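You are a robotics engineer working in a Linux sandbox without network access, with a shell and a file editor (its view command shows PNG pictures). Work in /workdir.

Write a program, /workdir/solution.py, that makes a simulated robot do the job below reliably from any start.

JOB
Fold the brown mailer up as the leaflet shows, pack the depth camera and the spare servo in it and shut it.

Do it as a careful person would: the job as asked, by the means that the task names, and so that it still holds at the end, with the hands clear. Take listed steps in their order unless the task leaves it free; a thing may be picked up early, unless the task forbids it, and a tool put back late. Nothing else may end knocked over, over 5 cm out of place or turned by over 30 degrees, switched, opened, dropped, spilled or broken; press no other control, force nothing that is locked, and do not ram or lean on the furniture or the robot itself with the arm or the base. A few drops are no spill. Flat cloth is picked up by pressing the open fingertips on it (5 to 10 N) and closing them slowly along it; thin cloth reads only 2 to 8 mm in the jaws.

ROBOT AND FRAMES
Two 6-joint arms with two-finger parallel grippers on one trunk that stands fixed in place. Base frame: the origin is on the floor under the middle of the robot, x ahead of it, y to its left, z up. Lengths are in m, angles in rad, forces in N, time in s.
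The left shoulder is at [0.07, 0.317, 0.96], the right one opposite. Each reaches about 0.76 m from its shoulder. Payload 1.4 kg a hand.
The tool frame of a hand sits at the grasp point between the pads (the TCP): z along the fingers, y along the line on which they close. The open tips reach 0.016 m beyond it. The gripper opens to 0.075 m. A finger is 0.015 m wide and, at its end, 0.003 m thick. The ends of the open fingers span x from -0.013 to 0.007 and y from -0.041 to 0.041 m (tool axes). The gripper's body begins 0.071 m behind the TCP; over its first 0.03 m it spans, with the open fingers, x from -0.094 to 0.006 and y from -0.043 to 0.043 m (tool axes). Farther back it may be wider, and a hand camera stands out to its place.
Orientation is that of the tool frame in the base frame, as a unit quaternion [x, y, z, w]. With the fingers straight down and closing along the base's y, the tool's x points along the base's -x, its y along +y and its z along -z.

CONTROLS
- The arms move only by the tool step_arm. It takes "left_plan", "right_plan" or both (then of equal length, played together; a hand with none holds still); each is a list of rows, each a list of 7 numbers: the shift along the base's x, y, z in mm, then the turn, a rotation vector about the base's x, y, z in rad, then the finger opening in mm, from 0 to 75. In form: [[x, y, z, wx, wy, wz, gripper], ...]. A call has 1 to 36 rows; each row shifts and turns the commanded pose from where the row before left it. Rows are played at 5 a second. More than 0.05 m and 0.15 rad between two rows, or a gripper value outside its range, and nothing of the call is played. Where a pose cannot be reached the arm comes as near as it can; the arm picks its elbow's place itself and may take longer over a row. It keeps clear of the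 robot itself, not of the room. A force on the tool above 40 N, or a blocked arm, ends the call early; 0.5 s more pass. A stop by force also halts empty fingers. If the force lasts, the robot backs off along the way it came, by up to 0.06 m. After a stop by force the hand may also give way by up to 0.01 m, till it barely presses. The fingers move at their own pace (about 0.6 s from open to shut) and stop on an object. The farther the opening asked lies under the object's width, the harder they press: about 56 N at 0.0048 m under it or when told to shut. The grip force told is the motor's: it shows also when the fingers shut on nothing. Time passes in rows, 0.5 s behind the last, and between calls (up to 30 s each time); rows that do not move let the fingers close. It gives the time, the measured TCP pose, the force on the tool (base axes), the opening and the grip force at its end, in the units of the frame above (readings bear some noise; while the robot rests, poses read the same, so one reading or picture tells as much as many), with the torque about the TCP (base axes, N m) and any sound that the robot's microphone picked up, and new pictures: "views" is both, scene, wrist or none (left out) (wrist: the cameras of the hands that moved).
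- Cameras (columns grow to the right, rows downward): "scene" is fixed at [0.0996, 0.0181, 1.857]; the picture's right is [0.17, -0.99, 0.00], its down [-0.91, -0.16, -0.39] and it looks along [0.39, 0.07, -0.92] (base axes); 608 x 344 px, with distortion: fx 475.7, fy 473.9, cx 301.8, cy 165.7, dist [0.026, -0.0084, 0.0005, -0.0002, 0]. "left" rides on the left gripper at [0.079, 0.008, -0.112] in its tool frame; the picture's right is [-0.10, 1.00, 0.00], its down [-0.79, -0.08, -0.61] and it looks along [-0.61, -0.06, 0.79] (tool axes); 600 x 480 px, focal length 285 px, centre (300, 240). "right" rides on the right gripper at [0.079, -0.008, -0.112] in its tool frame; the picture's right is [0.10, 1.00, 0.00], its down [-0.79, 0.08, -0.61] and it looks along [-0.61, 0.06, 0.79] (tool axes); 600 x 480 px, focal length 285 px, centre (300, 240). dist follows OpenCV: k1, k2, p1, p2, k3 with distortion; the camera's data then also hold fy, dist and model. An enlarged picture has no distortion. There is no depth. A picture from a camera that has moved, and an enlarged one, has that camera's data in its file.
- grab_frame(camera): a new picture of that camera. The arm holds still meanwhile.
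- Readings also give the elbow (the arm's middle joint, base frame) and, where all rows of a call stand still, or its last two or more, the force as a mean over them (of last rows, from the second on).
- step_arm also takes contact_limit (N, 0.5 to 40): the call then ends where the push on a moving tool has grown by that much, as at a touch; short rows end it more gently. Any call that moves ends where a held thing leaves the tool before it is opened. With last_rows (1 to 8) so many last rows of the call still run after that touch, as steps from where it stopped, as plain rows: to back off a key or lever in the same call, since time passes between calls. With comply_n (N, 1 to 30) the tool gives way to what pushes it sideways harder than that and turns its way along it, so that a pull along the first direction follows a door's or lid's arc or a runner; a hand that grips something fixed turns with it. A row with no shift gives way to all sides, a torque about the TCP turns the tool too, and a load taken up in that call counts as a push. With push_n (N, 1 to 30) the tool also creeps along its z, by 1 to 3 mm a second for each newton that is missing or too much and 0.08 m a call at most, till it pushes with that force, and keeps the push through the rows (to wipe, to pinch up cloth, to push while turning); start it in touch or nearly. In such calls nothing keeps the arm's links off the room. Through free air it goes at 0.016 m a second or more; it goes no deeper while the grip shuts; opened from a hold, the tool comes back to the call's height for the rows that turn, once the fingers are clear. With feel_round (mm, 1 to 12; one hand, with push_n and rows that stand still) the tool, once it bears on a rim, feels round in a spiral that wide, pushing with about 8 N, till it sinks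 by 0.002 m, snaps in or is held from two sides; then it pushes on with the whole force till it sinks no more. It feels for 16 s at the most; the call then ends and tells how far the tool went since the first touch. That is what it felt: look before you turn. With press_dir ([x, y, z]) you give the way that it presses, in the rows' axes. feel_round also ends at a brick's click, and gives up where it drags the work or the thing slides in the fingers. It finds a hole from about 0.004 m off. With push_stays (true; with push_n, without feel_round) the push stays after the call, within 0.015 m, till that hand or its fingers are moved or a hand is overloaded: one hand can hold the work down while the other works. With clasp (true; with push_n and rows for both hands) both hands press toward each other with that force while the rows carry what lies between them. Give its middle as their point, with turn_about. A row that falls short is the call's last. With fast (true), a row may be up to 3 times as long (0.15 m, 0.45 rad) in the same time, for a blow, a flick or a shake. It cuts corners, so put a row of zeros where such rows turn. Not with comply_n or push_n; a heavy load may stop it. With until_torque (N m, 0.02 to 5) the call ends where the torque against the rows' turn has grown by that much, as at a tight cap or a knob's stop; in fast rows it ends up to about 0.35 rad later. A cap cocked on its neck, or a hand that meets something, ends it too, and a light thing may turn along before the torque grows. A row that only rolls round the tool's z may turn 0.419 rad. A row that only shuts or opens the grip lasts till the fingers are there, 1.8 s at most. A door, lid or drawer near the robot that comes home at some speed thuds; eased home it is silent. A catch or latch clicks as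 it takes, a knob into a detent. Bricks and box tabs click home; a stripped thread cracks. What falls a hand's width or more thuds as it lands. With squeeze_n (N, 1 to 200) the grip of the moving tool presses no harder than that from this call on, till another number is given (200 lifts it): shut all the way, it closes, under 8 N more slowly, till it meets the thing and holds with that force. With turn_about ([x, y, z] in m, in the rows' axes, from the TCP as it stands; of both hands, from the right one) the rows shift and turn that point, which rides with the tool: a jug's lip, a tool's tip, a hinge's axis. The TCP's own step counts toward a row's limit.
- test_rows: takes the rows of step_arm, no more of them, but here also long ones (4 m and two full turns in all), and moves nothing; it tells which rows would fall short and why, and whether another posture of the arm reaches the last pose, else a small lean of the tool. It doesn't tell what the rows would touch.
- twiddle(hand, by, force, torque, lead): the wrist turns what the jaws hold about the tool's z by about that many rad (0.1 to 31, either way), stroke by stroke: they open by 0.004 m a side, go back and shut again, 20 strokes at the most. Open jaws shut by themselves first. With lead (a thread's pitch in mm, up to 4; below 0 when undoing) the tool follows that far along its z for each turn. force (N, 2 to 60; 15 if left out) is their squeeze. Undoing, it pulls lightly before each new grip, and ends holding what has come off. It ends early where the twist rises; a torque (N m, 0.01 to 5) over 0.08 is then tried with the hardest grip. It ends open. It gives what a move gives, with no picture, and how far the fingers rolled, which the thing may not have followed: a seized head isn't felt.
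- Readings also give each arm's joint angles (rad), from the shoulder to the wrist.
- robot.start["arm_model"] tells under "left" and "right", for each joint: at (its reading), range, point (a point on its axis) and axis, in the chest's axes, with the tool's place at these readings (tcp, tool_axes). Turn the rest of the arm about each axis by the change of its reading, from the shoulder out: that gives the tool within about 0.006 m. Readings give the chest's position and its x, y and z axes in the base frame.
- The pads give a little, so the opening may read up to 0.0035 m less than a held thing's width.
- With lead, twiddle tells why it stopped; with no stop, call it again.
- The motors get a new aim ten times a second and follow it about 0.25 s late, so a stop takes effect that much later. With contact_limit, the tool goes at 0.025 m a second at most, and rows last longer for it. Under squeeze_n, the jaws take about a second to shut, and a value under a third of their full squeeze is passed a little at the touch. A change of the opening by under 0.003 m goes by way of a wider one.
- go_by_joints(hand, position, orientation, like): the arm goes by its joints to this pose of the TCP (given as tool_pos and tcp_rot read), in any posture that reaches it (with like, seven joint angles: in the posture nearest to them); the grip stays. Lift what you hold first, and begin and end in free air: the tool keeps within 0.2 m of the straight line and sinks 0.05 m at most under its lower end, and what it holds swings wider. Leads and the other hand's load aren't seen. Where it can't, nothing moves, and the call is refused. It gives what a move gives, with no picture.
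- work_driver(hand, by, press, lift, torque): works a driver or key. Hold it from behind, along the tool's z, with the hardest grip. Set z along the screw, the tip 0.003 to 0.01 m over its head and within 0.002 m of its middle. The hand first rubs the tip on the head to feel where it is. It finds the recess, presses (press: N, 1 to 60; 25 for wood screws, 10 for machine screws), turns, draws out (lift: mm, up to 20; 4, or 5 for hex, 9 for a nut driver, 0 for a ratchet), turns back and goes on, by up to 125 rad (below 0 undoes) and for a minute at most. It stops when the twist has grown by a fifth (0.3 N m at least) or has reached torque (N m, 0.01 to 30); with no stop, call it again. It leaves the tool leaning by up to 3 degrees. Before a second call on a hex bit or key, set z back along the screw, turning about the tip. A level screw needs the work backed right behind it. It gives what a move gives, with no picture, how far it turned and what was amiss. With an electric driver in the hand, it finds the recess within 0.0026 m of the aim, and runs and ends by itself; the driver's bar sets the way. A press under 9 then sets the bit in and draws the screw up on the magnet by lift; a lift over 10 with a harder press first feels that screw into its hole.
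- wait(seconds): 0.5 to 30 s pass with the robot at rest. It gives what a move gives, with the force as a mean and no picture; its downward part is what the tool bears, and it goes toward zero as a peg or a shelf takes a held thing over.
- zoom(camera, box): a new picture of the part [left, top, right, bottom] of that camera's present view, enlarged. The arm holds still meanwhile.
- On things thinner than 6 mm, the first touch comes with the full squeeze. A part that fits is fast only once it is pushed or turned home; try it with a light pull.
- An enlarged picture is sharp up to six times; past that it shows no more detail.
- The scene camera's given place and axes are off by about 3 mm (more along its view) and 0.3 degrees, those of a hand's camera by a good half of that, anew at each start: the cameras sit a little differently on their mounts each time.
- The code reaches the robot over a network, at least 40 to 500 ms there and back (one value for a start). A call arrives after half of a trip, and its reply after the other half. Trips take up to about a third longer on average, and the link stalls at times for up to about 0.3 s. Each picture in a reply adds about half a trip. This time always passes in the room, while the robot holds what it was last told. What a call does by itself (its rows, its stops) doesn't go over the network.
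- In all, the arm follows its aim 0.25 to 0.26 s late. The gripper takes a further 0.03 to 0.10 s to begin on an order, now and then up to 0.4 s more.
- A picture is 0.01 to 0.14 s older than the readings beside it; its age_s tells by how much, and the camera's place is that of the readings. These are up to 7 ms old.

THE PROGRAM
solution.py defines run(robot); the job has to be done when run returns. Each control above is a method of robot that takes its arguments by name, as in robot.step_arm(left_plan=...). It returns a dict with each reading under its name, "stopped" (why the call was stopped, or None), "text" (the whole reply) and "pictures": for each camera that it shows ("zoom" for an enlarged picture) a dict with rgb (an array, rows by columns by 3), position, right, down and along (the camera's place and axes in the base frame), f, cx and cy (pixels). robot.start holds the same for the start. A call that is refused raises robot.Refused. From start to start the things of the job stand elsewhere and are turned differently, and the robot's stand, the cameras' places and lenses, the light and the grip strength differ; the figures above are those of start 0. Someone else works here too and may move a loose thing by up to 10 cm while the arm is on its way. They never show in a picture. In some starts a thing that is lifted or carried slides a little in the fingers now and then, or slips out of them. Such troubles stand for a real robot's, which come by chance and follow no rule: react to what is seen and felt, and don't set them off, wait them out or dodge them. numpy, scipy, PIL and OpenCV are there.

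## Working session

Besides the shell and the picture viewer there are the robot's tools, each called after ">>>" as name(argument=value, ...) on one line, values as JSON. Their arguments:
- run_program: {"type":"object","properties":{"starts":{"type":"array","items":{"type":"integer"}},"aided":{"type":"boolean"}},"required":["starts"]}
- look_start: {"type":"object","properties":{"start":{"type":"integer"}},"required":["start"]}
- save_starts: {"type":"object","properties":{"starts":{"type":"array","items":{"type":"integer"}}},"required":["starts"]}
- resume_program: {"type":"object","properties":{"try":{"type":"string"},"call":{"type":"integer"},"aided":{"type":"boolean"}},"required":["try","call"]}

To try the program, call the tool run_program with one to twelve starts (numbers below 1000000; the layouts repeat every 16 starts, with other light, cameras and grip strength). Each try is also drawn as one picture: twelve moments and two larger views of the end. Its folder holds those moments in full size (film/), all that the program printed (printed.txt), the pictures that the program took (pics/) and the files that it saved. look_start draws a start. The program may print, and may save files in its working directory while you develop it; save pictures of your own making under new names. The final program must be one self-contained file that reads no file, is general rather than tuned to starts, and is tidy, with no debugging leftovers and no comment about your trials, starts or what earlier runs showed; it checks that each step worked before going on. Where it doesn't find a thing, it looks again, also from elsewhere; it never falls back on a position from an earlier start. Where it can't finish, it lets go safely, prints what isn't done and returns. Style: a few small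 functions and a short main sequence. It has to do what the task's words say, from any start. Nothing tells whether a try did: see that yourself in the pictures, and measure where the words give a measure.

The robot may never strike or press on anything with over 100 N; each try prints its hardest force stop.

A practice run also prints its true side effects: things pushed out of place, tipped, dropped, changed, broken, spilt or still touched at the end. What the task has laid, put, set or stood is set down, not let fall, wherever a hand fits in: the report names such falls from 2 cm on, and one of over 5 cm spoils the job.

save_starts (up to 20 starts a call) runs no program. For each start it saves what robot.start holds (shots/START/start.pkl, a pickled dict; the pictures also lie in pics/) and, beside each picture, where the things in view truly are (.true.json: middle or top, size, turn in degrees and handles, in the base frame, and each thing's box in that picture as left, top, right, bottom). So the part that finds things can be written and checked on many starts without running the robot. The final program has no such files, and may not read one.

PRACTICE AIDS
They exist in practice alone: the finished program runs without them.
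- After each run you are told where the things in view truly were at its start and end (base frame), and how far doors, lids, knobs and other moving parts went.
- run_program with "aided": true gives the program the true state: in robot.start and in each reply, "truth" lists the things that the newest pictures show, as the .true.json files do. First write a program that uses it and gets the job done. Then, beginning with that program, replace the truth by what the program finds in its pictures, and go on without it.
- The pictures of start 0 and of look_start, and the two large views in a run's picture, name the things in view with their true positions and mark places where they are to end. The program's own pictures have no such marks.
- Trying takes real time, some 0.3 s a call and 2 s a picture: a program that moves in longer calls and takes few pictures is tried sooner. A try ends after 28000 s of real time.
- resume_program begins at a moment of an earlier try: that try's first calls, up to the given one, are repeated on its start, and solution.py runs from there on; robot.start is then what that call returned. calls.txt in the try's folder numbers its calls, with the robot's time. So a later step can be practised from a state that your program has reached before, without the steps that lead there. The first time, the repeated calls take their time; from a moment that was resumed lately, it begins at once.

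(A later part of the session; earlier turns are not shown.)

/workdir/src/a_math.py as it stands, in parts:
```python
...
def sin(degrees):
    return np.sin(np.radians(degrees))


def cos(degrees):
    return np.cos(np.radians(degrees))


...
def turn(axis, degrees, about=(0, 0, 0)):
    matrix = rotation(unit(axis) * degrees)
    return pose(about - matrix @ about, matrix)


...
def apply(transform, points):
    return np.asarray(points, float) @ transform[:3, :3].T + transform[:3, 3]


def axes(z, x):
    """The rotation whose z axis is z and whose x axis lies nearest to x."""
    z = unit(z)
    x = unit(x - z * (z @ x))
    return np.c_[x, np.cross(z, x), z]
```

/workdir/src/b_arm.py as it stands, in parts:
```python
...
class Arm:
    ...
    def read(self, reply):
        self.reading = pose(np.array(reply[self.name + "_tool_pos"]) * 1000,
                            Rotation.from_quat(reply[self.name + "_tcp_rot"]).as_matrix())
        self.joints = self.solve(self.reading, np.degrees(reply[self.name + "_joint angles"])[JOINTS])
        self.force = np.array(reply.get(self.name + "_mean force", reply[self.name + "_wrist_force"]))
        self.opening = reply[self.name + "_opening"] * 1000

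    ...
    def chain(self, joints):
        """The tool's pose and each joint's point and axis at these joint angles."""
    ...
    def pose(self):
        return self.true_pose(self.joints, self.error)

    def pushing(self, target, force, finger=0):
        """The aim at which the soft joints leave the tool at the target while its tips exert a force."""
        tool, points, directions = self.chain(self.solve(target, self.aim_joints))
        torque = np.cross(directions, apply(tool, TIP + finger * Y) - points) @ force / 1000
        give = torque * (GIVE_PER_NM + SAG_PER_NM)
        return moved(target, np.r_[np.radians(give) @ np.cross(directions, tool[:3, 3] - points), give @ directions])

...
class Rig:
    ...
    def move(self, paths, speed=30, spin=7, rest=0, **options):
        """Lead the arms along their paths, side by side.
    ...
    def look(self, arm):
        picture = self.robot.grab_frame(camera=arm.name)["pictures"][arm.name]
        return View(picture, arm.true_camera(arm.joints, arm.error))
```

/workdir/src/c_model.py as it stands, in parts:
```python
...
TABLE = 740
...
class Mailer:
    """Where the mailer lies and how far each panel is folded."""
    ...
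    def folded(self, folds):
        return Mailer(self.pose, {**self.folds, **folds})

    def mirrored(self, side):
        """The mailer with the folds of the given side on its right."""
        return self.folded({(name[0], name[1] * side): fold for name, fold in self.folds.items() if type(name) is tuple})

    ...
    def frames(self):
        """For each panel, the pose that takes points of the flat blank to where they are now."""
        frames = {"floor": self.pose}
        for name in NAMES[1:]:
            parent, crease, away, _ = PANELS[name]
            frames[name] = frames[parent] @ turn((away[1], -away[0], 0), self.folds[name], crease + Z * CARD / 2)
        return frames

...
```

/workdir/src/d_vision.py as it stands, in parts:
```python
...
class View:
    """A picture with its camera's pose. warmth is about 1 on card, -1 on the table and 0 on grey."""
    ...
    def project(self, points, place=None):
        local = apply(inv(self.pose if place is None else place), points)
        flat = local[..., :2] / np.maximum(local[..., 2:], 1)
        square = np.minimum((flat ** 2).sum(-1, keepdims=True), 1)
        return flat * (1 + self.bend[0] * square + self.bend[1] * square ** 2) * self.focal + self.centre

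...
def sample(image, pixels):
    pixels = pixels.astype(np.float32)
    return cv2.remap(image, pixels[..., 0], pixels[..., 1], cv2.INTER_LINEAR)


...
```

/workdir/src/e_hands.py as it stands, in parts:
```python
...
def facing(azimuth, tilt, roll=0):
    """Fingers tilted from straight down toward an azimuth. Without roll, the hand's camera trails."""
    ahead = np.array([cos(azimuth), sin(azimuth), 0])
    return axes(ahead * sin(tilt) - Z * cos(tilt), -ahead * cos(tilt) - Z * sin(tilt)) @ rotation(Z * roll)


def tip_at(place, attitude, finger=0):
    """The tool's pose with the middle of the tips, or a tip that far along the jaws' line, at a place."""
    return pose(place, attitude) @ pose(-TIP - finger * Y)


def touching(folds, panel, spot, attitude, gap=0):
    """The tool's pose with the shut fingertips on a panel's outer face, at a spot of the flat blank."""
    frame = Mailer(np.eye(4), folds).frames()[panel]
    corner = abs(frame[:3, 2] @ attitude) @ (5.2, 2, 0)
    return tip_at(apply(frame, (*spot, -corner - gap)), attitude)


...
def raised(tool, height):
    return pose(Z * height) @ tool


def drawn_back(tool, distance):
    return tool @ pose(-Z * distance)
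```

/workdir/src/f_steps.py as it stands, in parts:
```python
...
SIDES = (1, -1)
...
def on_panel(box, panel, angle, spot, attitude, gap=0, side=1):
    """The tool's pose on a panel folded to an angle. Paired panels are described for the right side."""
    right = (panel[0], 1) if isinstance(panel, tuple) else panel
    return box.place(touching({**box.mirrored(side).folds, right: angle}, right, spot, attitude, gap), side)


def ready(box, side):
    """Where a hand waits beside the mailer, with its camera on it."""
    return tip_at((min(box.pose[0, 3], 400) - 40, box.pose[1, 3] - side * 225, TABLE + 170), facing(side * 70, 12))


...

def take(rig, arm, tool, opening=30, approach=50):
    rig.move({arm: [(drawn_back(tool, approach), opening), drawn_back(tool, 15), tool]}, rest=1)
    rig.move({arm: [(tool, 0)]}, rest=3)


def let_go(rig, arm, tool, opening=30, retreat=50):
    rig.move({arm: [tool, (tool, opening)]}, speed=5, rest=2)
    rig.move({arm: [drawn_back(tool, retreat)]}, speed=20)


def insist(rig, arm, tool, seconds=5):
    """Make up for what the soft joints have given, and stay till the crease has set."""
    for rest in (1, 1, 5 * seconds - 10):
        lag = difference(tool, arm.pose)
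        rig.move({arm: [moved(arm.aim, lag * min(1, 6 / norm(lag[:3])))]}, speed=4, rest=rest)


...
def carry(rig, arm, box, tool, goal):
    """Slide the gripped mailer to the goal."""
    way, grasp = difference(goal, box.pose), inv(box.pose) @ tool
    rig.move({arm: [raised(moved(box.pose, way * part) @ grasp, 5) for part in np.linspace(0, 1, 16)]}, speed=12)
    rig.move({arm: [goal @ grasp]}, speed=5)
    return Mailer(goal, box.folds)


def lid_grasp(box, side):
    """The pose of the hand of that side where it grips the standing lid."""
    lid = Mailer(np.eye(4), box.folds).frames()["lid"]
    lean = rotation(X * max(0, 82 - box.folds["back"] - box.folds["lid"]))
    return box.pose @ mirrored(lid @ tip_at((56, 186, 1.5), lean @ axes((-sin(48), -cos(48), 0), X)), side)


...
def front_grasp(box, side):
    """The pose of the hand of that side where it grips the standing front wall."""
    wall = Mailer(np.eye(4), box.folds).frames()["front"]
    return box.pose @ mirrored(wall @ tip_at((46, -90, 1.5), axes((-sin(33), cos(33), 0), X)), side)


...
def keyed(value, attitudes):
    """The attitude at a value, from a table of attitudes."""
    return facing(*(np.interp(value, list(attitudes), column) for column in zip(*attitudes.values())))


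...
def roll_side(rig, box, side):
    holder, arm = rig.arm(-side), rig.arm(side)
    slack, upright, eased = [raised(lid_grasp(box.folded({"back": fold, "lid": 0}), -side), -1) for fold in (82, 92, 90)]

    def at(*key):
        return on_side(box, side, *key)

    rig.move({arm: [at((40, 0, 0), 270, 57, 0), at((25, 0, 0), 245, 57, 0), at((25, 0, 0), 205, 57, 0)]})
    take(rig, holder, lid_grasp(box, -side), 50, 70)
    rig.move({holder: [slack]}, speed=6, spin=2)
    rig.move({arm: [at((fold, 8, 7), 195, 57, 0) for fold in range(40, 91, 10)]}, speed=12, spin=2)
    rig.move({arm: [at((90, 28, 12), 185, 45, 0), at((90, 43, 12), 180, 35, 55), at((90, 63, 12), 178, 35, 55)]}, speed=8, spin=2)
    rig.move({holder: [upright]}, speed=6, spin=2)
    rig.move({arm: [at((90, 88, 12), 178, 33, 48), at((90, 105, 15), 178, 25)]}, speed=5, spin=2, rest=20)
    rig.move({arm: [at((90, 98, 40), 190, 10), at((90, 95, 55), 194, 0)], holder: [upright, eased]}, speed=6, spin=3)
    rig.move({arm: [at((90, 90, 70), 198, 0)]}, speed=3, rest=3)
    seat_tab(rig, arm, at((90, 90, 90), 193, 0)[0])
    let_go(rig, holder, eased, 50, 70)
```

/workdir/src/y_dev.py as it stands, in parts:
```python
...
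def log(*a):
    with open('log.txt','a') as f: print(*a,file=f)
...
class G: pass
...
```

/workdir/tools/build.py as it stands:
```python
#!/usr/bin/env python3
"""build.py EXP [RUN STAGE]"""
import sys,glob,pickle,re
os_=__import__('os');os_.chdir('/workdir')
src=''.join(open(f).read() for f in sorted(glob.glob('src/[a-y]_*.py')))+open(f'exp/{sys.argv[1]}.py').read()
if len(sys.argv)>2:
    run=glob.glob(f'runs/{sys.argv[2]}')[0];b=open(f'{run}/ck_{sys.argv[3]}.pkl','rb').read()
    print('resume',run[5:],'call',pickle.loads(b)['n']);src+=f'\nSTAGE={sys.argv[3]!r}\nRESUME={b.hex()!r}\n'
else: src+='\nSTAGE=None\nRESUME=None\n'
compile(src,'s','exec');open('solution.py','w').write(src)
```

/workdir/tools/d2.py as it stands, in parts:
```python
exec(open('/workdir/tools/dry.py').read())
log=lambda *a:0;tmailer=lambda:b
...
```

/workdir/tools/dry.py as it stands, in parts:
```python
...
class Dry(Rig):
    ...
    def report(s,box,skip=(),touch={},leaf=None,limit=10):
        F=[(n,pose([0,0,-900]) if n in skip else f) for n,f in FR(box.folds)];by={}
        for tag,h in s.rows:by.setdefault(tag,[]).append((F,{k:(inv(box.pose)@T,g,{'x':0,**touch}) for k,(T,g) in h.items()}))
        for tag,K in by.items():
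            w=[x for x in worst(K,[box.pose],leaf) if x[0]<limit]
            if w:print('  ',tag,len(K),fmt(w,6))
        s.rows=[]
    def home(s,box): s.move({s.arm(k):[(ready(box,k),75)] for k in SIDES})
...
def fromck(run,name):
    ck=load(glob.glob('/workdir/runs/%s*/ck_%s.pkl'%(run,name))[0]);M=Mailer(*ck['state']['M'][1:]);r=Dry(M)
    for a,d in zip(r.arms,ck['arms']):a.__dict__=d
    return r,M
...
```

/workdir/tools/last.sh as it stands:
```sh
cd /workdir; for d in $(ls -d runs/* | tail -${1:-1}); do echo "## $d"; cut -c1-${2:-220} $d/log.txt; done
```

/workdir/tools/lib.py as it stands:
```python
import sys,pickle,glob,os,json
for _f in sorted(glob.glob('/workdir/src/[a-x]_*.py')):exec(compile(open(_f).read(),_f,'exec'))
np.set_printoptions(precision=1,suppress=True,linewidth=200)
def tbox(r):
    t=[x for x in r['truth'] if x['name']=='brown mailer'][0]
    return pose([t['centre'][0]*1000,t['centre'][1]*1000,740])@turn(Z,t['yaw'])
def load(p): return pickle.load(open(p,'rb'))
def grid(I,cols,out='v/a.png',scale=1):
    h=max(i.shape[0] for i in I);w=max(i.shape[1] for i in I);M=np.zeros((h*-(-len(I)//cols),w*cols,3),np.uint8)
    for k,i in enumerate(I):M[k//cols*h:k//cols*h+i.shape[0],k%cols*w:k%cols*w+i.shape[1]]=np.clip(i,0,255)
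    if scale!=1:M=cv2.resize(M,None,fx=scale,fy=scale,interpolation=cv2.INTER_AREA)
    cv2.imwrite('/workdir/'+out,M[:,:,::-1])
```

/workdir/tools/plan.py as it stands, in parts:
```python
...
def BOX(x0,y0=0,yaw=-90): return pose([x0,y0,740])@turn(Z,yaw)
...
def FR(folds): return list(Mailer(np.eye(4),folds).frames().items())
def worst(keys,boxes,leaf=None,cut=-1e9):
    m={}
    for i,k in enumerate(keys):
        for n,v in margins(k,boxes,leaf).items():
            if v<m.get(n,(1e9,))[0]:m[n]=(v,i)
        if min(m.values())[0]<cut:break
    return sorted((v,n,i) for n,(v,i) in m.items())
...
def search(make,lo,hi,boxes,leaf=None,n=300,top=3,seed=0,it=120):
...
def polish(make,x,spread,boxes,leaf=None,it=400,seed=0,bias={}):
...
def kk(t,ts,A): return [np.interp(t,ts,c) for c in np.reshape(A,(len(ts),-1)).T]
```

>>> resume_program(try="040_start11", call=241, aided=true)

```text
start 11: the program ran to its end; ended at 625 s after 47 calls; force stops 0; side effects: none; picture: runs/043_start11/film.png
truly, at the start (base frame, m): brown mailer middle [0.416, -0.017, 0.741], turned -96.0 degrees; depth camera middle [0.358, -0.314, 0.749], turned -64.0 degrees; brown mailer inside top [0.42, -0.017, 0.743], turned -96.0 degrees; spare servo middle [0.383, 0.296, 0.75], turned 124.0 degrees; brown mailer left front ear middle [0.347, 0.094, 0.741], turned to -0.0 degrees (shut 90.0, open 0.0); brown mailer left outer wall middle [0.429, 0.097, 0.741], turned to -0.0 degrees (shut 90.0, open 0.0); brown mailer front wall middle [0.335, -0.008, 0.741], turned to 0.0 degrees (shut 90.0, open 0.0); brown mailer left wall top middle [0.432, 0.13, 0.741], turned to -0.0 degrees (shut 90.0, open 0.0); brown mailer left inner wall middle [0.436, 0.163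, 0.741], turned to -0.0 degrees (shut 90.0, open 0.0); brown mailer right front ear middle [0.325, -0.11, 0.741], turned to -0.0 degrees (shut 90.0, open 0.0); brown mailer left back ear middle [0.508, 0.076, 0.741], turned to 0.0 degrees (shut 90.0, open 0.0); brown mailer right outer wall middle [0.404, -0.13, 0.741], turned to -0.0 degrees (shut 90.0, open 0.0); brown mailer right wall top middle [0.4, -0.164, 0.741], turned to -0.0 degrees (shut 90.0, open 0.0); brown mailer back wall middle [0.498, -0.026, 0.741], turned to -0.0 degrees (shut 90.0, open 0.0); brown mailer right inner wall middle [0.397, -0.196, 0.741], turned to -0.0 degrees (shut 90.0, open 0.0); brown mailer right back ear middle [0.485, -0.127, 0.741], turned to 0.0 degrees (shut 90.0, open 0.0)
truly, at the end (base frame, m): brown mailer middle [0.424, 0.011, 0.741], turned -93.0 degrees; depth camera middle [0.358, -0.314, 0.749], turned -64.0 degrees; brown mailer inside top [0.428, 0.011, 0.743], turned -93.0 degrees; spare servo middle [0.384, 0.237, 0.75], turned 124.0 degrees; brown mailer right lid wing middle [0.473, -0.086, 0.852], turned to -0.2 degrees (shut 90.0, open 0.0); brown mailer left lid wing middle [0.483, 0.102, 0.852], turned to 0.1 degrees (shut 90.0, open 0.0); brown mailer right wall top middle [0.42, -0.069, 0.803], turned to 82.4 degrees (shut 90.0, open 0.0); brown mailer left wall top middle [0.429, 0.091, 0.803], turned to 82.0 degrees (shut 90.0, open 0.0); brown mailer right front ear middle [0.39, -0.067, 0.772], turned to 89.4 degrees (shut 90.0, open 0.0); brown mailer right outer wall middle [0.42, -0.072, 0.772], turned to 89.6 degrees (shut 90.0, open 0.0); brown mailer left front ear middle [0.398, 0.093, 0.772], turned to 89.5 degrees (shut 90.0, open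 0.0); brown mailer right inner wall middle [0.42, -0.065, 0.774], turned to 96.8 degrees (shut 90.0, open 0.0); brown mailer left outer wall middle [0.429, 0.095, 0.772], turned to 89.6 degrees (shut 90.0, open 0.0); brown mailer left inner wall middle [0.429, 0.087, 0.774], turned to 97.2 degrees (shut 90.0, open 0.0); brown mailer right back ear middle [0.45, -0.071, 0.771], turned to 89.4 degrees (shut 90.0, open 0.0); brown mailer left back ear middle [0.459, 0.089, 0.771], turned to 89.4 degrees (shut 90.0, open 0.0)
truly, parts that move: brown mailer left front ear turns from 90 (shut) to 0 (open) degrees: -0 at the start, -0 to 96.4 on the way, 89.5 at the end; brown mailer left outer wall turns from 90 (shut) to 0 (open) degrees: -0 at the start, -0 to 90.6 on the way, 89.6 at the end; brown mailer front wall turns from 90 (shut) to 0 (open) degrees: 0 at the start, 0 to 86.8 on the way, 86.7 at the end; brown mailer left wall top turns from 90 (shut) to 0 (open) degrees: -0 at the start, -0 to 98.8 on the way, 82 at the end; brown mailer left inner wall turns from 90 (shut) to 0 (open) degrees: -0 at the start, -0 to 111.1 on the way, 97.2 at the end; brown mailer right front ear turns from 90 (shut) to 0 (open) degrees: -0 at the start, -0 to 96.3 on the way, 89.4 at the end; brown mailer left back ear turns from 90 (shut) to 0 (open) degrees: 0 at the start, 0 to 94.8 on the way, 89.4 at the end; brown mailer right outer wall turns from 90 (shut) to 0 (open) degrees: -0 at the start, -0 to 90.6 on the way, 89.6 at the end
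```

```bash
cd /workdir && sh tools/last.sh
```

```text
## runs/043_start11
242 roll_sid r(193 -10 55) B=81 F=87 LF=96 Li=1 Lo=48 RB=95 RF=95 Ro=48
243 take l(-59 70 131)F(0 10 -1)g50.0 LB=95 flap=10 lid=1
244 take l(-59 73 132)g2.2 d(0 -2 0) flap=3
245 roll_sid l(-60 71 131)F(1 8 -1)g2.2
246 roll_sid r(74 -5 112) Ri=6 Ro=91 Rt=7
247 roll_sid r(71 1 69)g55.3 RF=96 Ri=13 Rt=47
248 roll_sid l(-58 47 132)g2.2 B=91 RF=95 Rt=48
249 roll_sid r(67 4 51)g37.0 Ri=9 Rt=93
250 roll_sid r(66 6 35)g32.8 l(-58 51 133)F(-2 -8 -1)g2.2 tilt1 Ri=42 Rt=99 lid=-1
251 roll_sid r(69 5 28)g27.7 tilt1 RF=94 Ri=54
252 seat_tab r(75 6 28)g20.6 tilt1 RB=89 RF=90 Ri=68 Ro=89 Rt=94
253 seat_tab r(79 5 27)g8.4 tilt1 Ri=110 Rt=70
254 seat_tab r(79 5 27)g8.9 tilt1
255 !! heard: click
255 seat_tab r(80 2 17)F(0 -1 18)g9.1 tilt1 Ri=98 Rt=82
256 seat_tab r(77 3 20)g30.1 tilt1
257 seat_tab r(78 -43 77)g30.1 tilt1
258 let_go l(-57 50 133)g49.7 flap=10
259 let_go l(-109 54 178)g49.7
260 observe r(230 -50 171) l(-219 -72 170)
263 snap
   at [422.  11.] -93 flap=11 B=91 F=87 LB=95 LF=96 Lo=48 Lt=1 Li=1 RB=90 RF=90 Ro=90 Rt=82 Ri=97
264 == CK s1 t=563
265 roll_sid l(-195 -10 52)
266 take r(54 46 139)g49.6
267 take r(55 49 139)g2.2 flap=3 lid=1
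268 roll_sid r(55 69 138)g2.2 d(-1 4 0) tilt9 F=96
269 roll_sid l(-74 -12 109) tilt9 B=81 F=87 Li=7 Lo=90 Lt=9
270 roll_sid l(-69 -8 66)g55.4 B=84 Li=12 Lt=54 lid=-2
271 roll_sid r(54 47 139)F(-0 5 6)g2.2 tilt1 B=88 Lt=55 lid=4
272 roll_sid l(-67 -3 47)g36.4 LF=95 Li=14 Lt=99
273 roll_sid l(-66 -1 32)g32.8 r(53 50 139)g2.2 Li=45 lid=2
274 roll_sid l(-69 -3 24)g27.4 LF=93 Li=57
275 !! stopped in row 7 (left hand): the held thing left the tool; the commanded pose is now the measured one
276 play l(-75 -3 23)g20.5 LB=89 LF=89 Li=86 Lo=89 Lt=82
276 seat_tab l(-75 -3 23)g20.5
277 seat_tab l(-78 -4 23)g8.4 Li=111 Lt=69
278 seat_tab l(-78 -4 23)g8.9
279 !! heard: click
279 seat_tab l(-79 -6 14)F(-0 -3 18)g9.1 Li=98 Lt=82
280 seat_tab l(-80 -4 16)g30.1
281 seat_tab l(-77 -43 78)g30.1
282 let_go r(53 50 139)g49.6 flap=10 lid=1
283 let_go r(105 54 183)g49.6
284 observe r(223 -49 173) l(-222 -73 172)
287 snap
   at [424.  11.] -93 flap=11 B=88 F=87 LB=89 LF=90 Lo=90 Lt=82 Li=97 RB=89 RF=89 Ro=90 Rt=82 Ri=97
288 == CK s2 t=624
end t=624
```

```bash
cd /workdir && cat > exp/e11.py <<'EOF'
def titem(name):
    t=[x for x in G.p.last['truth'] if x['name']==name][0];log(t)
    return pose(np.array(t['centre'])*1000)@turn(Z,t['yaw'])
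def experiment(rig,stage,M=None):
    G.p.grab_frame(camera='scene');S=titem('spare servo');C=titem('depth camera')
    for h,t in((60,0),(50,-30),(40,30)):
        rig.move({rig.left:[(tip_at(S[:3,3]+(-20-t,0,h),facing(0,t)),75)],rig.right:[(tip_at(C[:3,3]+(-20-t,0,h),facing(0,t)),75)]},rest=3)
        for a in rig.arms:rig.look(a)
EOF
python3 tools/build.py e11 043_start11 s2
```

```text
resume 043_start11 call 288
```

>>> resume_program(try="043_start11", call=288, aided=true)

```text
start 11: the program ran to its end; ended at 635 s after 10 calls; force stops 0; side effects: none; picture: runs/044_start11/film.png
truly, at the start (base frame, m): brown mailer middle [0.416, -0.017, 0.741], turned -96.0 degrees; depth camera middle [0.358, -0.314, 0.749], turned -64.0 degrees; brown mailer inside top [0.42, -0.017, 0.743], turned -96.0 degrees; spare servo middle [0.383, 0.296, 0.75], turned 124.0 degrees; brown mailer left front ear middle [0.347, 0.094, 0.741], turned to -0.0 degrees (shut 90.0, open 0.0); brown mailer left outer wall middle [0.429, 0.097, 0.741], turned to -0.0 degrees (shut 90.0, open 0.0); brown mailer front wall middle [0.335, -0.008, 0.741], turned to 0.0 degrees (shut 90.0, open 0.0); brown mailer left wall top middle [0.432, 0.13, 0.741], turned to -0.0 degrees (shut 90.0, open 0.0); brown mailer left inner wall middle [0.436, 0.163, 0.741], turned to -0.0 degrees (shut 90.0, open 0.0); brown mailer right front ear middle [0.325, -0.11, 0.741], turned to -0.0 degrees (shut 90.0, open 0.0); brown mailer left back ear middle [0.508, 0.076, 0.741], turned to 0.0 degrees (shut 90.0, open 0.0); brown mailer right outer wall middle [0.404, -0.13, 0.741], turned to -0.0 degrees (shut 90.0, open 0.0); brown mailer right wall top middle [0.4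, -0.164, 0.741], turned to -0.0 degrees (shut 90.0, open 0.0); brown mailer back wall middle [0.498, -0.026, 0.741], turned to -0.0 degrees (shut 90.0, open 0.0); brown mailer right inner wall middle [0.397, -0.196, 0.741], turned to -0.0 degrees (shut 90.0, open 0.0); brown mailer right back ear middle [0.485, -0.127, 0.741], turned to 0.0 degrees (shut 90.0, open 0.0)
truly, at the end (base frame, m): brown mailer middle [0.424, 0.011, 0.741], turned -93.0 degrees; depth camera middle [0.358, -0.314, 0.749], turned -64.0 degrees; spare servo middle [0.384, 0.237, 0.75], turned 124.0 degrees; brown mailer left front ear middle [0.398, 0.093, 0.772], turned to 89.5 degrees (shut 90.0, open 0.0); brown mailer left wall top middle [0.429, 0.091, 0.803], turned to 82.0 degrees (shut 90.0, open 0.0); brown mailer left outer wall middle [0.429, 0.095, 0.772], turned to 89.6 degrees (shut 90.0, open 0.0); brown mailer left inner wall middle [0.429, 0.087, 0.774], turned to 97.2 degrees (shut 90.0, open 0.0); brown mailer left lid wing middle [0.483, 0.102, 0.852], turned to 0.1 degrees (shut 90.0, open 0.0); brown mailer front wall middle [0.371, 0.014, 0.772], turned to 86.7 degrees (shut 90.0, open 0.0); brown mailer right outer wall middle [0.42, -0.072, 0.772], turned to 89.6 degrees (shut 90.0, open 0.0); brown mailer right wall top middle [0.42, -0.069, 0.803], turned to 82.4 degrees (shut 90.0, open 0.0); brown mailer right inner wall middle [0.42, -0.065, 0.774], turned to 96.8 degrees (shut 90.0, open 0.0); brown mailer back wall middle [0.477, 0.008, 0.772], turned to 88.4 degrees (shut 90.0, open 0.0); brown mailer lid middle [0.478, 0.008, 0.852], turned to 1.2 degrees (shut 90.0, open 0.0); brown mailer right lid wing middle [0.473, -0.086, 0.852], turned to -0.2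 degrees (shut 90.0, open 0.0); brown mailer tuck flap middle [0.474, 0.008, 0.929], turned to 10.5 degrees (shut 90.0, open 0.0)
truly, parts that move: brown mailer left front ear turns from 90 (shut) to 0 (open) degrees: -0 at the start, -0 to 96.4 on the way, 89.5 at the end; brown mailer left outer wall turns from 90 (shut) to 0 (open) degrees: -0 at the start, -0 to 90.6 on the way, 89.6 at the end; brown mailer front wall turns from 90 (shut) to 0 (open) degrees: 0 at the start, 0 to 86.8 on the way, 86.7 at the end; brown mailer left wall top turns from 90 (shut) to 0 (open) degrees: -0 at the start, -0 to 98.8 on the way, 82 at the end; brown mailer left inner wall turns from 90 (shut) to 0 (open) degrees: -0 at the start, -0 to 111.1 on the way, 97.2 at the end; brown mailer right front ear turns from 90 (shut) to 0 (open) degrees: -0 at the start, -0 to 96.3 on the way, 89.4 at the end; brown mailer left back ear turns from 90 (shut) to 0 (open) degrees: 0 at the start, 0 to 94.8 on the way, 89.4 at the end; brown mailer right outer wall turns from 90 (shut) to 0 (open) degrees: -0 at the start, -0 to 90.6 on the way, 89.6 at the end
```

```bash
cd /workdir && sh tools/last.sh 1 500; python3 - <<'EOF'
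exec(open('/workdir/tools/lib.py').read())
R=load(sorted(glob.glob('runs/*/rec.pkl'))[-1])
grid([r['pic']['rgb'] for r in R[0::2]+R[1::2]],3,scale=.8)
EOF
```

```text
## runs/044_start11
{'name': 'spare servo', 'centre': [0.384, 0.237, 0.75], 'size': [0.054, 0.041, 0.02], 'yaw': 124.0, 'tilt': 0, 'foot_top_z': [0.74, 0.76]}
{'name': 'depth camera', 'centre': [0.358, -0.314, 0.749], 'size': [0.09, 0.032, 0.018], 'yaw': -64.0, 'tilt': 0, 'foot_top_z': [0.74, 0.758]}
290 experime l(-223 -72 72) r(325 -70 75) B=88 F=87 LB=89 LF=90 Li=97 Lo=90 Lt=82 RF=89 Ro=90 Rt=82
293 experime l(-225 -37 59) r(325 -37 63) Ri=97
296 experime l(-221 -104 51) r(328 -100 53)
end t=634
```

View /workdir/v/a.png

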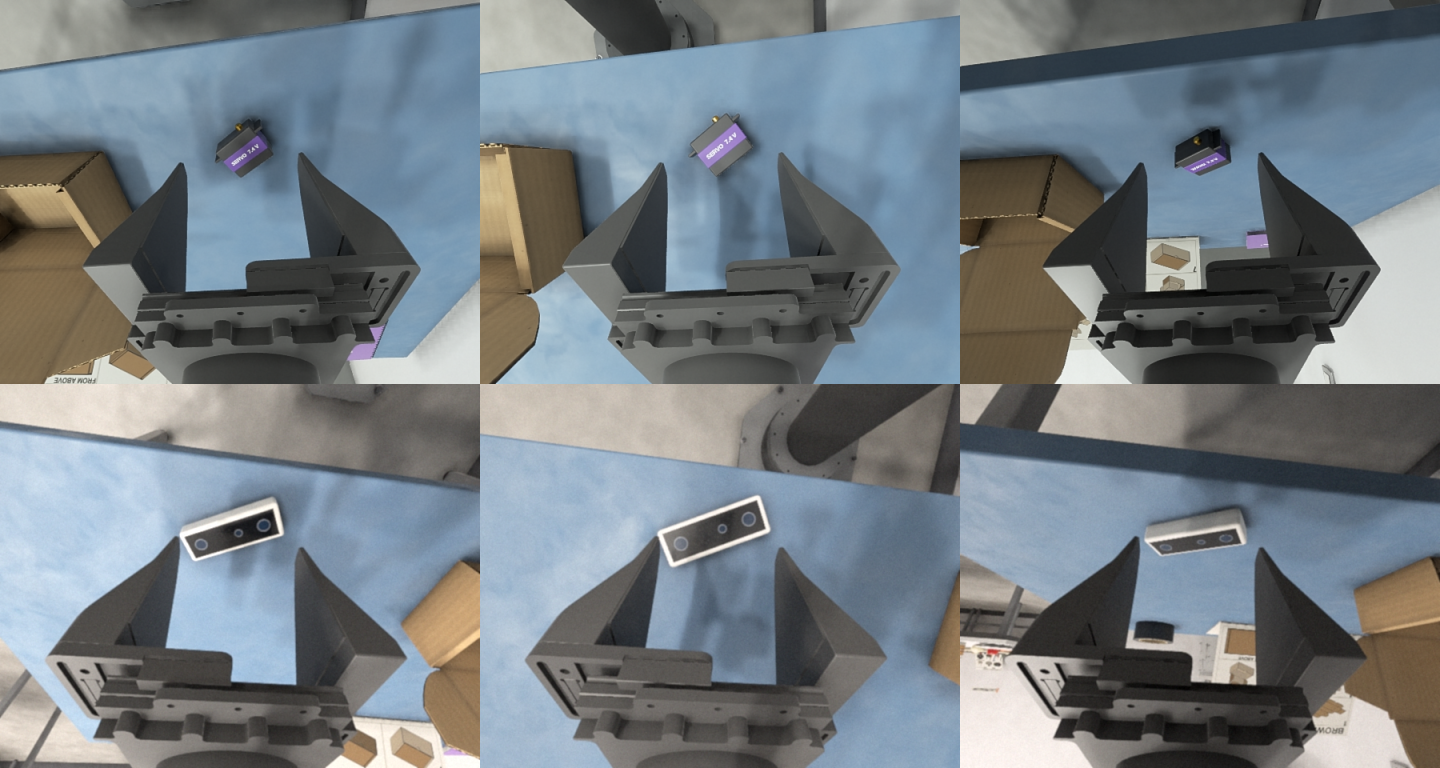

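```bash
cd /workdir && python3 - <<'EOF'
exec(open('/workdir/tools/lib.py').read())
R=load(sorted(glob.glob('runs/*/rec.pkl'))[-1])
I=[]
for r,T in((R[2],pose([384,237,760])@turn(Z,124)),(R[0],pose([384,237,760])@turn(Z,124)),(R[3],pose([358,-314,758])@turn(Z,-64))):
    v=View(r['pic'],r['pose']);g=np.arange(-50,50,.25);P=np.stack(np.meshgrid(g,-g,[0]),-1)[:,:,0]
    im=sample(r['pic']['rgb'],v.project(apply(T,P))).copy();im[::40,::4]=(255,255,0);im[::4,::40]=(255,255,0);I.append(im)
grid(I,3)
EOF
```

```text
(no output)
```

View /workdir/v/a.png

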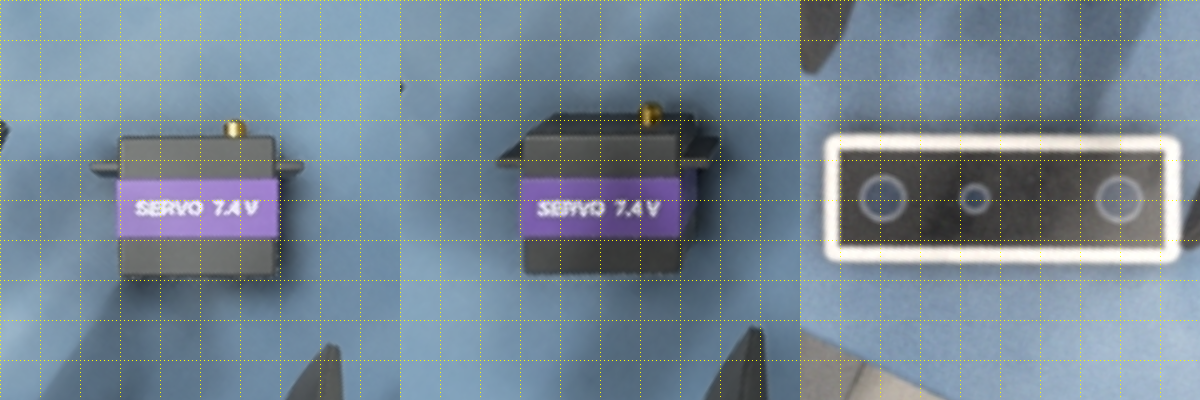

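```bash
cd /workdir
cat > tools/p7.py <<'EOF'
exec(open('/workdir/tools/plan.py').read())
TRAY={'front':87,'back':89,'flap':4,**{(n,s):v for n,v in (('front ear',90),('back ear',90),('outer',90),('top',82),('inner',97)) for s in SIDES}}
BX=[BOX(390,-15,-88),BOX(435,25,-95),BOX(390,25,-95),BOX(435,-15,-86)]
lidf=Mailer(np.eye(4),TRAY).frames()['lid']
def top(a,x): return mirrored(lidf@tip_at((x,195,1.5),axes((-sin(a),-cos(a),0),X)),-1)
def mk(*x):
    K=[]
    for f,gap in((0,14),(0,0),(40,0),(80,0),(120,0),(156,0)):
        F={**TRAY,('wing',1):f};R=facing(*kk(f,(0,80,156),x[:9]))
        K.append((FR(F),{1:(touching(F,('wing',1),(114,172),R,gap),0,{('wing',1):25}),-1:(top(40,22),3,{'x':0,'lid':90,'flap':75})}))
    return K
if __name__=='__main__':
  for x in([200,50,9,160,54,9,140,54,9],[200,58,52,137,58,60,127,48,-15],[195,55,60,165,60,90,130,60,100]):
    polish(mk,x,[12,8,20]*3,BX[:2]+BX[2:],leaf=150,it=200)
EOF
time python3 tools/p7.py
```

```text
start Rface@4=-51 Rj4@0=-18 Rreach@0=-12 Rflap@5=-0 Rleaf@0=0 Lflap@0=1
[134, 13, 26, 179, 1, 54, 185, 20, -13] arms@4=-11 Rface@4=-7 R(wing,1)@3=-2 Rflap@5=-1 Rlid@3=-1 Rleaf@0=0 Lflap@0=1
start Rface@4=-47 Rleaf@0=-36 Rreach@0=-32 Rj4@1=-22 Lflap@0=1 arms@5=2
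[140, 34, 120, 89, 14, 63, 71, 7, 42] arms@5=-4 Rface@5=-3 Rlid@5=-2 Rflap@5=-1 Lflap@0=1 R(wing,1)@5=5 Rreach@5=13
start Rface@4=-57 Rleaf@0=-28 Rreach@0=-24 Rj4@1=-15 Lflap@0=1 Lreach@0=18
[137, 22, 49, 145, -6, 112, 184, 17, 89] Rface@5=-4 Rlid@5=-2 Rflap@4=-1 Rleaf@0=0 Lflap@0=1 R(wing,1)@4=1 Rreach@5=3
real	1m45.565s
user	1m45.551s
sys	0m0.156s
```

```bash
cd /workdir && sed -i "s/('wing',1):25/('wing',1):-25/; s/'flap':75/'flap':90/; s/^BX=.*/BX=[BOX(385,0,-116)]/; s/leaf=150,it=200/leaf=175,it=300/" tools/p7.py && time python3 tools/p7.py
```

```text
start Rflap@5=-0 Lreach@0=8 Lj4@0=12 arms@5=13 Rface@0=18 Rlid@5=19
[211, 49, -2, 171, 51, 17, 105, 61, 27] Lreach@0=8 Lj4@0=12 R(wing,1)@1=23 Lflap@0=25 Rface@0=26 Lleaf@0=26 Rj5@5=27
start arms@5=2 Rflap@5=5 Lreach@0=8 Lj4@0=12 Rface@0=19 Rj5@0=21
[213, 52, 35, 133, 47, 52, 144, 66, -58] Lreach@0=8 Lj4@0=12 R(wing,1)@1=23 Lflap@0=25 Lleaf@0=26 Rface@3=26 Rj5@0=26
start Rj6@5=3 Lreach@0=8 Lj4@0=12 Rface@0=15 R(wing,1)@1=23 Lflap@0=25
[220, 50, 22, 163, 52, 92, 126, 73, 37] Lreach@0=8 Lj4@0=12 R(wing,1)@1=24 Lflap@0=25 Lleaf@0=26 Rj5@1=28 Rj4@0=28
real	1m5.936s
user	1m5.754s
sys	0m0.180s
```

```bash
cd /workdir && cat > tools/p8.py <<'EOF'
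__name__='x'
exec(open('/workdir/tools/p7.py').read())
import sys
if sys.argv[1]=='a':
  for B in BOX(385,0,-116),BOX(385,0,-105),BOX(385,0,-100),BOX(400,0,-105),BOX(380,0,-90):print(fmt(worst(mk(213,52,35,160,52,40,125,60,25),[B],175)))
  W={**TRAY,('wing',1):88,('wing',-1):88}
  for sx in(1,-1):
   def mf(a,x0,L,yaw,bx):
    global BB
    K=[]
    for f,l,g,back in((10,0,45,50),(10,0,45,0),(55,L/2,3,0),(100,L,3,0),(55,0,25,0),(55,0,25,50)):
        F={**W,'flap':f,'lid':l};M=Mailer(np.eye(4),F)
        T=drawn_back(mirrored(M.frames()['flap']@tip_at((x0,232,1.5),axes((-sin(a),-cos(a),0),sx*X)),-1),back)
        K.append((FR(F),{-1:(T,g,{'x':0,'flap':70}),1:(front_grasp(M,1),3,{'x':0,'front':70})}))
    BB[0]=BOX(bx,0,yaw);return K
   BB=[0];search(mf,[20,-10,-35,-110,380],[70,40,0,-60,420],BB,175,n=60,top=2,it=80)
else:
  W={**TRAY,('wing',1):89,('wing',-1):89}
  def mt(yaw,xa,*x):
    K=[];BB[0]=BOX(400,0,yaw)
    for l,f,gap in((0,55,15),(0,55,0),(20,85,0),(40,112,0),(59,114,0),(68,110,0),(90,88,None)):
        F={**W,'flap':f,'lid':l}
        h={1:(touching(F,'lid',(xa,180),facing(*kk(l,(0,90),x[:6])),gap or 0),0,{'lid':-25})}
        if gap is not None:h[-1]=(touching(F,'flap',(0,247),facing(*kk(l,(0,68),x[6:])),gap),0,{'flap':-25})
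        K.append((FR(F),h))
    return K
  BB=[0]
  for x in([-100,30,205,50,35,180,35,0, 30,35,0,50,55,-30],[-100,30,205,50,35,180,35,0, 40,45,0,50,58,-70]):polish(mt,x,[4,5]+[12,8,20]*4,BB,leaf=160,it=250)
EOF
(python3 tools/p8.py a > v/o1.txt &  python3 tools/p8.py b > v/o2.txt; wait); cat v/o1.txt v/o2.txt
```

```text
Lreach@0=8 Lj4@0=12 Rflap@5=16 Rlid@5=23 R(wing,1)@1=23
Rleaf@0=1 Rflap@5=16 Rj4@0=17 Lreach@0=23 Rlid@5=23
Rleaf@0=-9 Rj4@0=6 Rflap@5=16 Rreach@0=18 Rlid@5=23
Rleaf@0=1 Rj4@0=13 Rflap@5=16 Lreach@0=16 Rlid@5=23
Rj4@0=-19 Rleaf@0=-16 Rreach@0=-4 Rflap@5=16 Rlid@5=23
[  49.   10.  -35. -109.  410.] L(wing,-1)@3=5 arms@3=6 R(inner,1)@0=8 R(top,1)@0=9 R(frontear,1)@0=14 R(outer,1)@0=15
[ 49.   9. -35. -85. 408.] L(wing,-1)@3=5 arms@3=6 R(inner,1)@0=8 R(top,1)@0=9 R(frontear,1)@0=14 R(outer,1)@0=15
[  23.   40.  -32. -105.  392.] L(wing,-1)@3=1 R(inner,1)@0=8 R(top,1)@0=9 R(frontear,1)@0=14 R(outer,1)@0=15 R(wing,1)@0=15
[  36.   40.  -24. -103.  408.] L(wing,-1)@3=0 R(inner,1)@0=8 R(top,1)@0=9 R(frontear,1)@0=14 R(outer,1)@0=15 R(wing,1)@0=15
start Llid@5=-0 Rflap@1=0 Rlid@1=1 Lflap@5=2 Rleaf@0=2 arms@4=4
[-127, 53, 221, 58, 39, 198, 41, 68, 39, 38, -13, 65, 54, 32] Rlid@1=19 Lfront@5=20 Lflap@1=21 Rj5@0=21 Rflap@1=22 R(wing,1)@1=22 Lreach@0=24
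start Lflap@4=-2 Llid@4=-1 Rflap@1=0 Rlid@1=1 Rleaf@0=2 L(wing,-1)@4=7
[-127, 54, 223, 56, 40, 169, 22, 77, 60, 31, -7, 87, 62, -52] Rlid@1=19 Rflap@1=21 R(wing,1)@1=22 Lfront@5=22 Rj5@0=23 Lflap@1=24 Llid@4=26
```

```bash
cd /workdir && python3 - <<'EOF'
s=open('src/f_steps.py').read()
s=s.replace('''    slack, upright, eased = [raised(lid_grasp(box.folded({"back": fold, "lid": 0}), -side), -1) for fold in (82, 92, 90)]
''','''    slack, upright, eased = [raised(lid_grasp(box.folded({"back": fold, "lid": 0}), -side), -1)
                             for fold in (87 if box.folds["inner", -side] > 80 else 82, 92, 90)]
''')
open('src/f_steps.py','w').write(s)
EOF
cat > src/h_close.py <<'EOF'


# ---------------------------------------------------------------- shutting

WING_ATTITUDES = {0: (213, 52, 35), 80: (160, 52, 40), 156: (125, 60, 25)}
LID_ATTITUDES = {0: (222, 57, 40), 90: (180, 25, 60)}
FLAP_ATTITUDES = {0: (50, 33, -10), 68: (80, 58, -30)}


def top_grasp(box, side, panel="lid"):
    """The pose of the hand of that side where it grips the flap, or the lid across the flap."""
    spot, slant = ((22, 195, 1.5), 40) if panel == "lid" else ((10, 232, 1.5), 49)
    frame = Mailer(np.eye(4), box.folds).frames()[panel]
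    return box.pose @ mirrored(frame @ tip_at(spot, axes((-sin(slant), -cos(slant), 0), X)), side)


def fold_wing(rig, box, side, angle):
    holder, arm = rig.arm(-side), rig.arm(side)
    take(rig, holder, top_grasp(box, -side), 50, 90)
    box = carry(rig, holder, box, top_grasp(box, -side), pose((385, 0, TABLE)) @ turn(Z, -90 - 22 * side))

    def at(fold, gap=0):
        return on_panel(box, ("wing", side), fold, (114, 172), keyed(fold, WING_ATTITUDES), gap, side)

    start = box.folds["wing", side]
    rig.move({arm: [(drawn_back(at(start, 18), 60), 0)]}, rest=1)
    rig.move({arm: [at(start, 16)]}, speed=20, rest=1)
    for folds in np.array_split(np.linspace(start, angle, 15), 3):
        rig.move({arm: [at(fold) for fold in folds]}, speed=8, spin=2)
    insist(rig, arm, at(angle))
    rig.move({arm: [at(fold) for fold in np.arange(angle - 10, 80, -15)] + [at(75, 10), drawn_back(at(75, 25), 60)]}, speed=20, spin=4)
    let_go(rig, holder, top_grasp(box, -side), 50, 90)
    return box


def fold_flap(rig, box, angle):
    holder, arm, start = rig.right, rig.left, box.folds["flap"]

    def at(fold, lean=0):
        return top_grasp(box.folded({"flap": fold, "lid": box.folds["lid"] - lean}), -1, "flap")

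    grasp = front_grasp(box, 1)
    take(rig, holder, grasp)
    rig.move({holder: [holder.pushing(grasp, -8 * Z)]}, speed=4)
    take(rig, arm, at(start), 45, 60)
    rig.move({arm: [at(start + (angle - start) * part, 30 * part) for part in np.linspace(0, 1, 12)]}, speed=8, spin=3, rest=25)
    rig.move({arm: [at(angle - (angle - 60) * part, 30 - 35 * part) for part in np.linspace(0, 1, 6)]}, speed=8, spin=3)
    let_go(rig, arm, at(60, -5), 25, 60)
    box = carry(rig, holder, box, grasp, pose((400, 0, TABLE)) @ turn(Z, -124))
    let_go(rig, holder, front_grasp(box, 1))
    return box


def shut_lid(rig, box):
    presser, guide, lid, flap = rig.right, rig.left, box.folds["lid"], box.folds["flap"]

    def on_lid(fold, gap=0):
        return on_panel(box, "lid", fold, (45, 185), keyed(fold, LID_ATTITUDES), gap)

    def on_flap(fold, gap=0):
        bend = np.interp(fold, (lid, 50, 60, 69), (flap, 115, 115, 110))
        return on_panel(box.folded({"lid": fold}), "flap", bend, (0, 247), keyed(fold, FLAP_ATTITUDES), gap)

    rig.move({presser: [(drawn_back(on_lid(lid, 18), 70), 0), on_lid(lid, 16)],
              guide: [(drawn_back(on_flap(lid, 18), 50), 0), on_flap(lid, 16)]}, rest=1)
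    for folds in np.array_split(np.linspace(lid, 69, 18), 6):
        rig.move({presser: [on_lid(fold) for fold in folds], guide: [on_flap(fold) for fold in folds]}, speed=6, spin=2)
    rig.move({guide: [drawn_back(on_flap(69), 60)]}, speed=8)
    for folds in np.array_split(np.linspace(72, 93, 8), 2):
        rig.move({presser: [on_lid(fold) for fold in folds]}, speed=4, spin=2)
    insist(rig, presser, on_lid(93), 8)
    rig.move({presser: [on_lid(93), raised(on_lid(93), 20), raised(on_lid(93), 80)]}, speed=8)
EOF
cat > exp/e11.py <<'EOF'
def titem(name):
    G.p.grab_frame(camera='scene');t=[x for x in G.p.last['truth'] if x['name']==name][0];log(t)
    return pose([t['centre'][0]*1000,t['centre'][1]*1000,TABLE])@turn(Z,t['yaw'])
def mv(rig,arm,item,goal,grasp,w,h):
    rig.move({arm:[(raised(item@grasp,70),w+22),raised(item@grasp,25)]},rest=1)
    rig.move({arm:[item@grasp]},speed=6,rest=1)
    rig.move({arm:[(item@grasp,0)]},rest=3)
    rig.move({arm:[raised(item@grasp,h),raised(goal@grasp,h)]},speed=20,spin=5,rest=2)
    rig.move({arm:[goal@grasp]},speed=6,rest=2)
    rig.move({arm:[(goal@grasp,w+7)]},rest=2)
    rig.move({arm:[raised(goal@grasp,90)]},speed=12)
def pack(rig,M):
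    S=titem('spare servo');C=titem('depth camera');P=pose((400,260,TABLE))@turn(Z,-100)
    mv(rig,rig.left,S,P@turn(Z,-70),tip_at((0,-8,7),facing(270,20)),40,12)
    S=P@turn(Z,-70)
    mv(rig,rig.left,S,M.pose@pose((-25,27,3)),tip_at((0,-8,7),facing(90,42)),40,80)
    rig.move({rig.left:[ready(M,-1)]})
    mv(rig,rig.right,C@turn(Z,0),M.pose@pose((17,-13,3)),tip_at((0,0,6),facing(180,12)),32,80)
def experiment(rig,stage,M=None):
    chain(rig,stage,M,dict(s2=0,pk=lambda M:pack(rig,M),w1=lambda M:fold_wing(rig,M,-1,152),w2=lambda M:fold_wing(rig,M,1,152),fl=lambda M:fold_flap(rig,M,103),sh=lambda M:shut_lid(rig,M)))
EOF
cat > tools/d3.py <<'EOF'
exec(open('/workdir/tools/dry.py').read())
exec(open('/workdir/exp/e11.py').read())
titem=lambda n:pose([384,237,740])@turn(Z,124) if n[0]=='s' else pose([358,-314,740])@turn(Z,-64)
r,M=fromck('043','s2')
pack(r,M);r.home(M);r.report(M)
for s in(-1,1):
    M=fold_wing(r,M,s,152);r.home(M);r.rows=[x for x in r.rows if x[0][:4] not in('carr','take')];r.report(M,skip=[('wing',s)],touch={'lid':90,'flap':90},leaf=175);M=M.folded({('wing',s):88})
M0=M;M=fold_flap(r,M,103);r.home(M);r.report(M0,skip=['flap','lid',('wing',1),('wing',-1)],touch={'front':70},leaf=175)
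M=M.folded({'flap':58});shut_lid(r,M);r.report(M,skip=['flap','lid',('wing',1),('wing',-1)],leaf=160)
EOF
python3 tools/d3.py
```

```text
   mv:5 57 Rj6@53=-0
   mv:6 18 Rj6@12=-0
   mv:7 12 Rj6@8=-0
   mv:8 61 Rj6@39=-0 Lflap@36=2 Lj6@15=8
   mv:9 36 Lflap@4=3 L(inner,-1)@17=7 Lfloor@17=7 L(top,-1)@17=8 Lj6@0=8 Llid@17=9
   mv:10 9 Rfront@6=-0 L(inner,-1)@3=2 L(top,-1)@3=3 L(frontear,-1)@3=5 Lfloor@3=7 Lj6@0=8
   mv:11 24 Lflap@15=1 L(inner,-1)@8=2 L(top,-1)@8=3 Rfront@16=3 L(frontear,-1)@8=6 Lj6@0=8
   pack:17 11 Lflap@0=5
   let_go:36 5 Rj4@4=-13 Rreach@4=-5
   home:21 10 Rj4@0=1 Rreach@0=6
   let_go:36 5 Lj4@4=-13 Lreach@4=-5
   home:21 10 Lj4@0=1 Lreach@0=6
   take:30 24 R(inner,1)@11=9 R(top,1)@11=9
   take:31 8 R(inner,1)@0=9 R(top,1)@0=9
   fold_flap:44 1 R(inner,1)@0=9 R(top,1)@0=9
   fold_flap:46 48 arms@23=-0 R(inner,1)@0=9 R(top,1)@0=9
   fold_flap:47 11 arms@0=-0 R(inner,1)@0=9 R(top,1)@0=9
   let_go:35 8 R(inner,1)@0=9 R(top,1)@0=9 arms@1=9
   let_go:36 6 R(inner,1)@0=9 R(top,1)@0=9
   shut_lid:68 8 Lbody@7=4
   shut_lid:70 15 Lbody@0=4
   insist:43 35 Lbody@0=4
   shut_lid:72 12 Lbody@0=4
```

```bash
cd /workdir && python3 - <<'EOF'
s=open('src/f_steps.py').read()
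s=s.replace('''def take(rig, arm, tool, opening=30, approach=50):
    rig.move({arm: [(drawn_back(tool, approach), opening),''','''def take(rig, arm, tool, opening=30, approach=50, lift=0):
    rig.move({arm: [(raised(drawn_back(tool, approach), lift), opening),''').replace('''retreat=50):''','''retreat=50, lift=0):''').replace('[drawn_back(tool, retreat)]','[raised(drawn_back(tool, retreat), lift)]')
open('src/f_steps.py','w').write(s)
s=open('src/h_close.py').read()
s=s.replace('50, 90)','50, 30, 60)').replace('[drawn_back(on_flap(69), 60)]','[drawn_back(on_flap(69), 20), raised(drawn_back(on_flap(69), 35), 50)]')
open('src/h_close.py','w').write(s)
s=open('exp/e11.py').read()
s=s.replace('C@turn(Z,0)','C@turn(Z,180)').replace('raised(goal@grasp,h)]','raised(drawn_back(goal@grasp,h/4),h*.8)]').replace('raised(goal@grasp,90)','raised(drawn_back(goal@grasp,25),70)').replace('(-25,27,3)','(-22,27,3)').replace('(17,-13,3)','(19,-11,3)')
open('exp/e11.py','w').write(s)
EOF
python3 tools/d3.py | grep -v "R(inner,1)@[0-9]*=9"; python3 tools/build.py e11 043_start11 s2
```

```text
   mv:8 76 Rflap@65=-1 Lj6@15=8 Rlid@65=9
   mv:9 37 Lfloor@18=7 Lj6@0=8 Llid@18=9 L(inner,-1)@18=10
   mv:10 9 Rfront@6=-1 L(inner,-1)@3=5 L(top,-1)@3=6 Lfloor@3=7 L(frontear,-1)@3=8 Lj6@0=8
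   mv:11 24 L(inner,-1)@8=5 Rfront@16=5 L(top,-1)@8=6 Lj6@7=7 L(frontear,-1)@8=9
   let_go:36 5 Rj4@4=-14 Rreach@4=-6
   home:21 10 Rj4@0=2 Rreach@0=5
   let_go:36 5 Lj4@4=-14 Lreach@4=-6
   home:21 10 Lj4@0=2 Lreach@0=5
resume 043_start11 call 288
```

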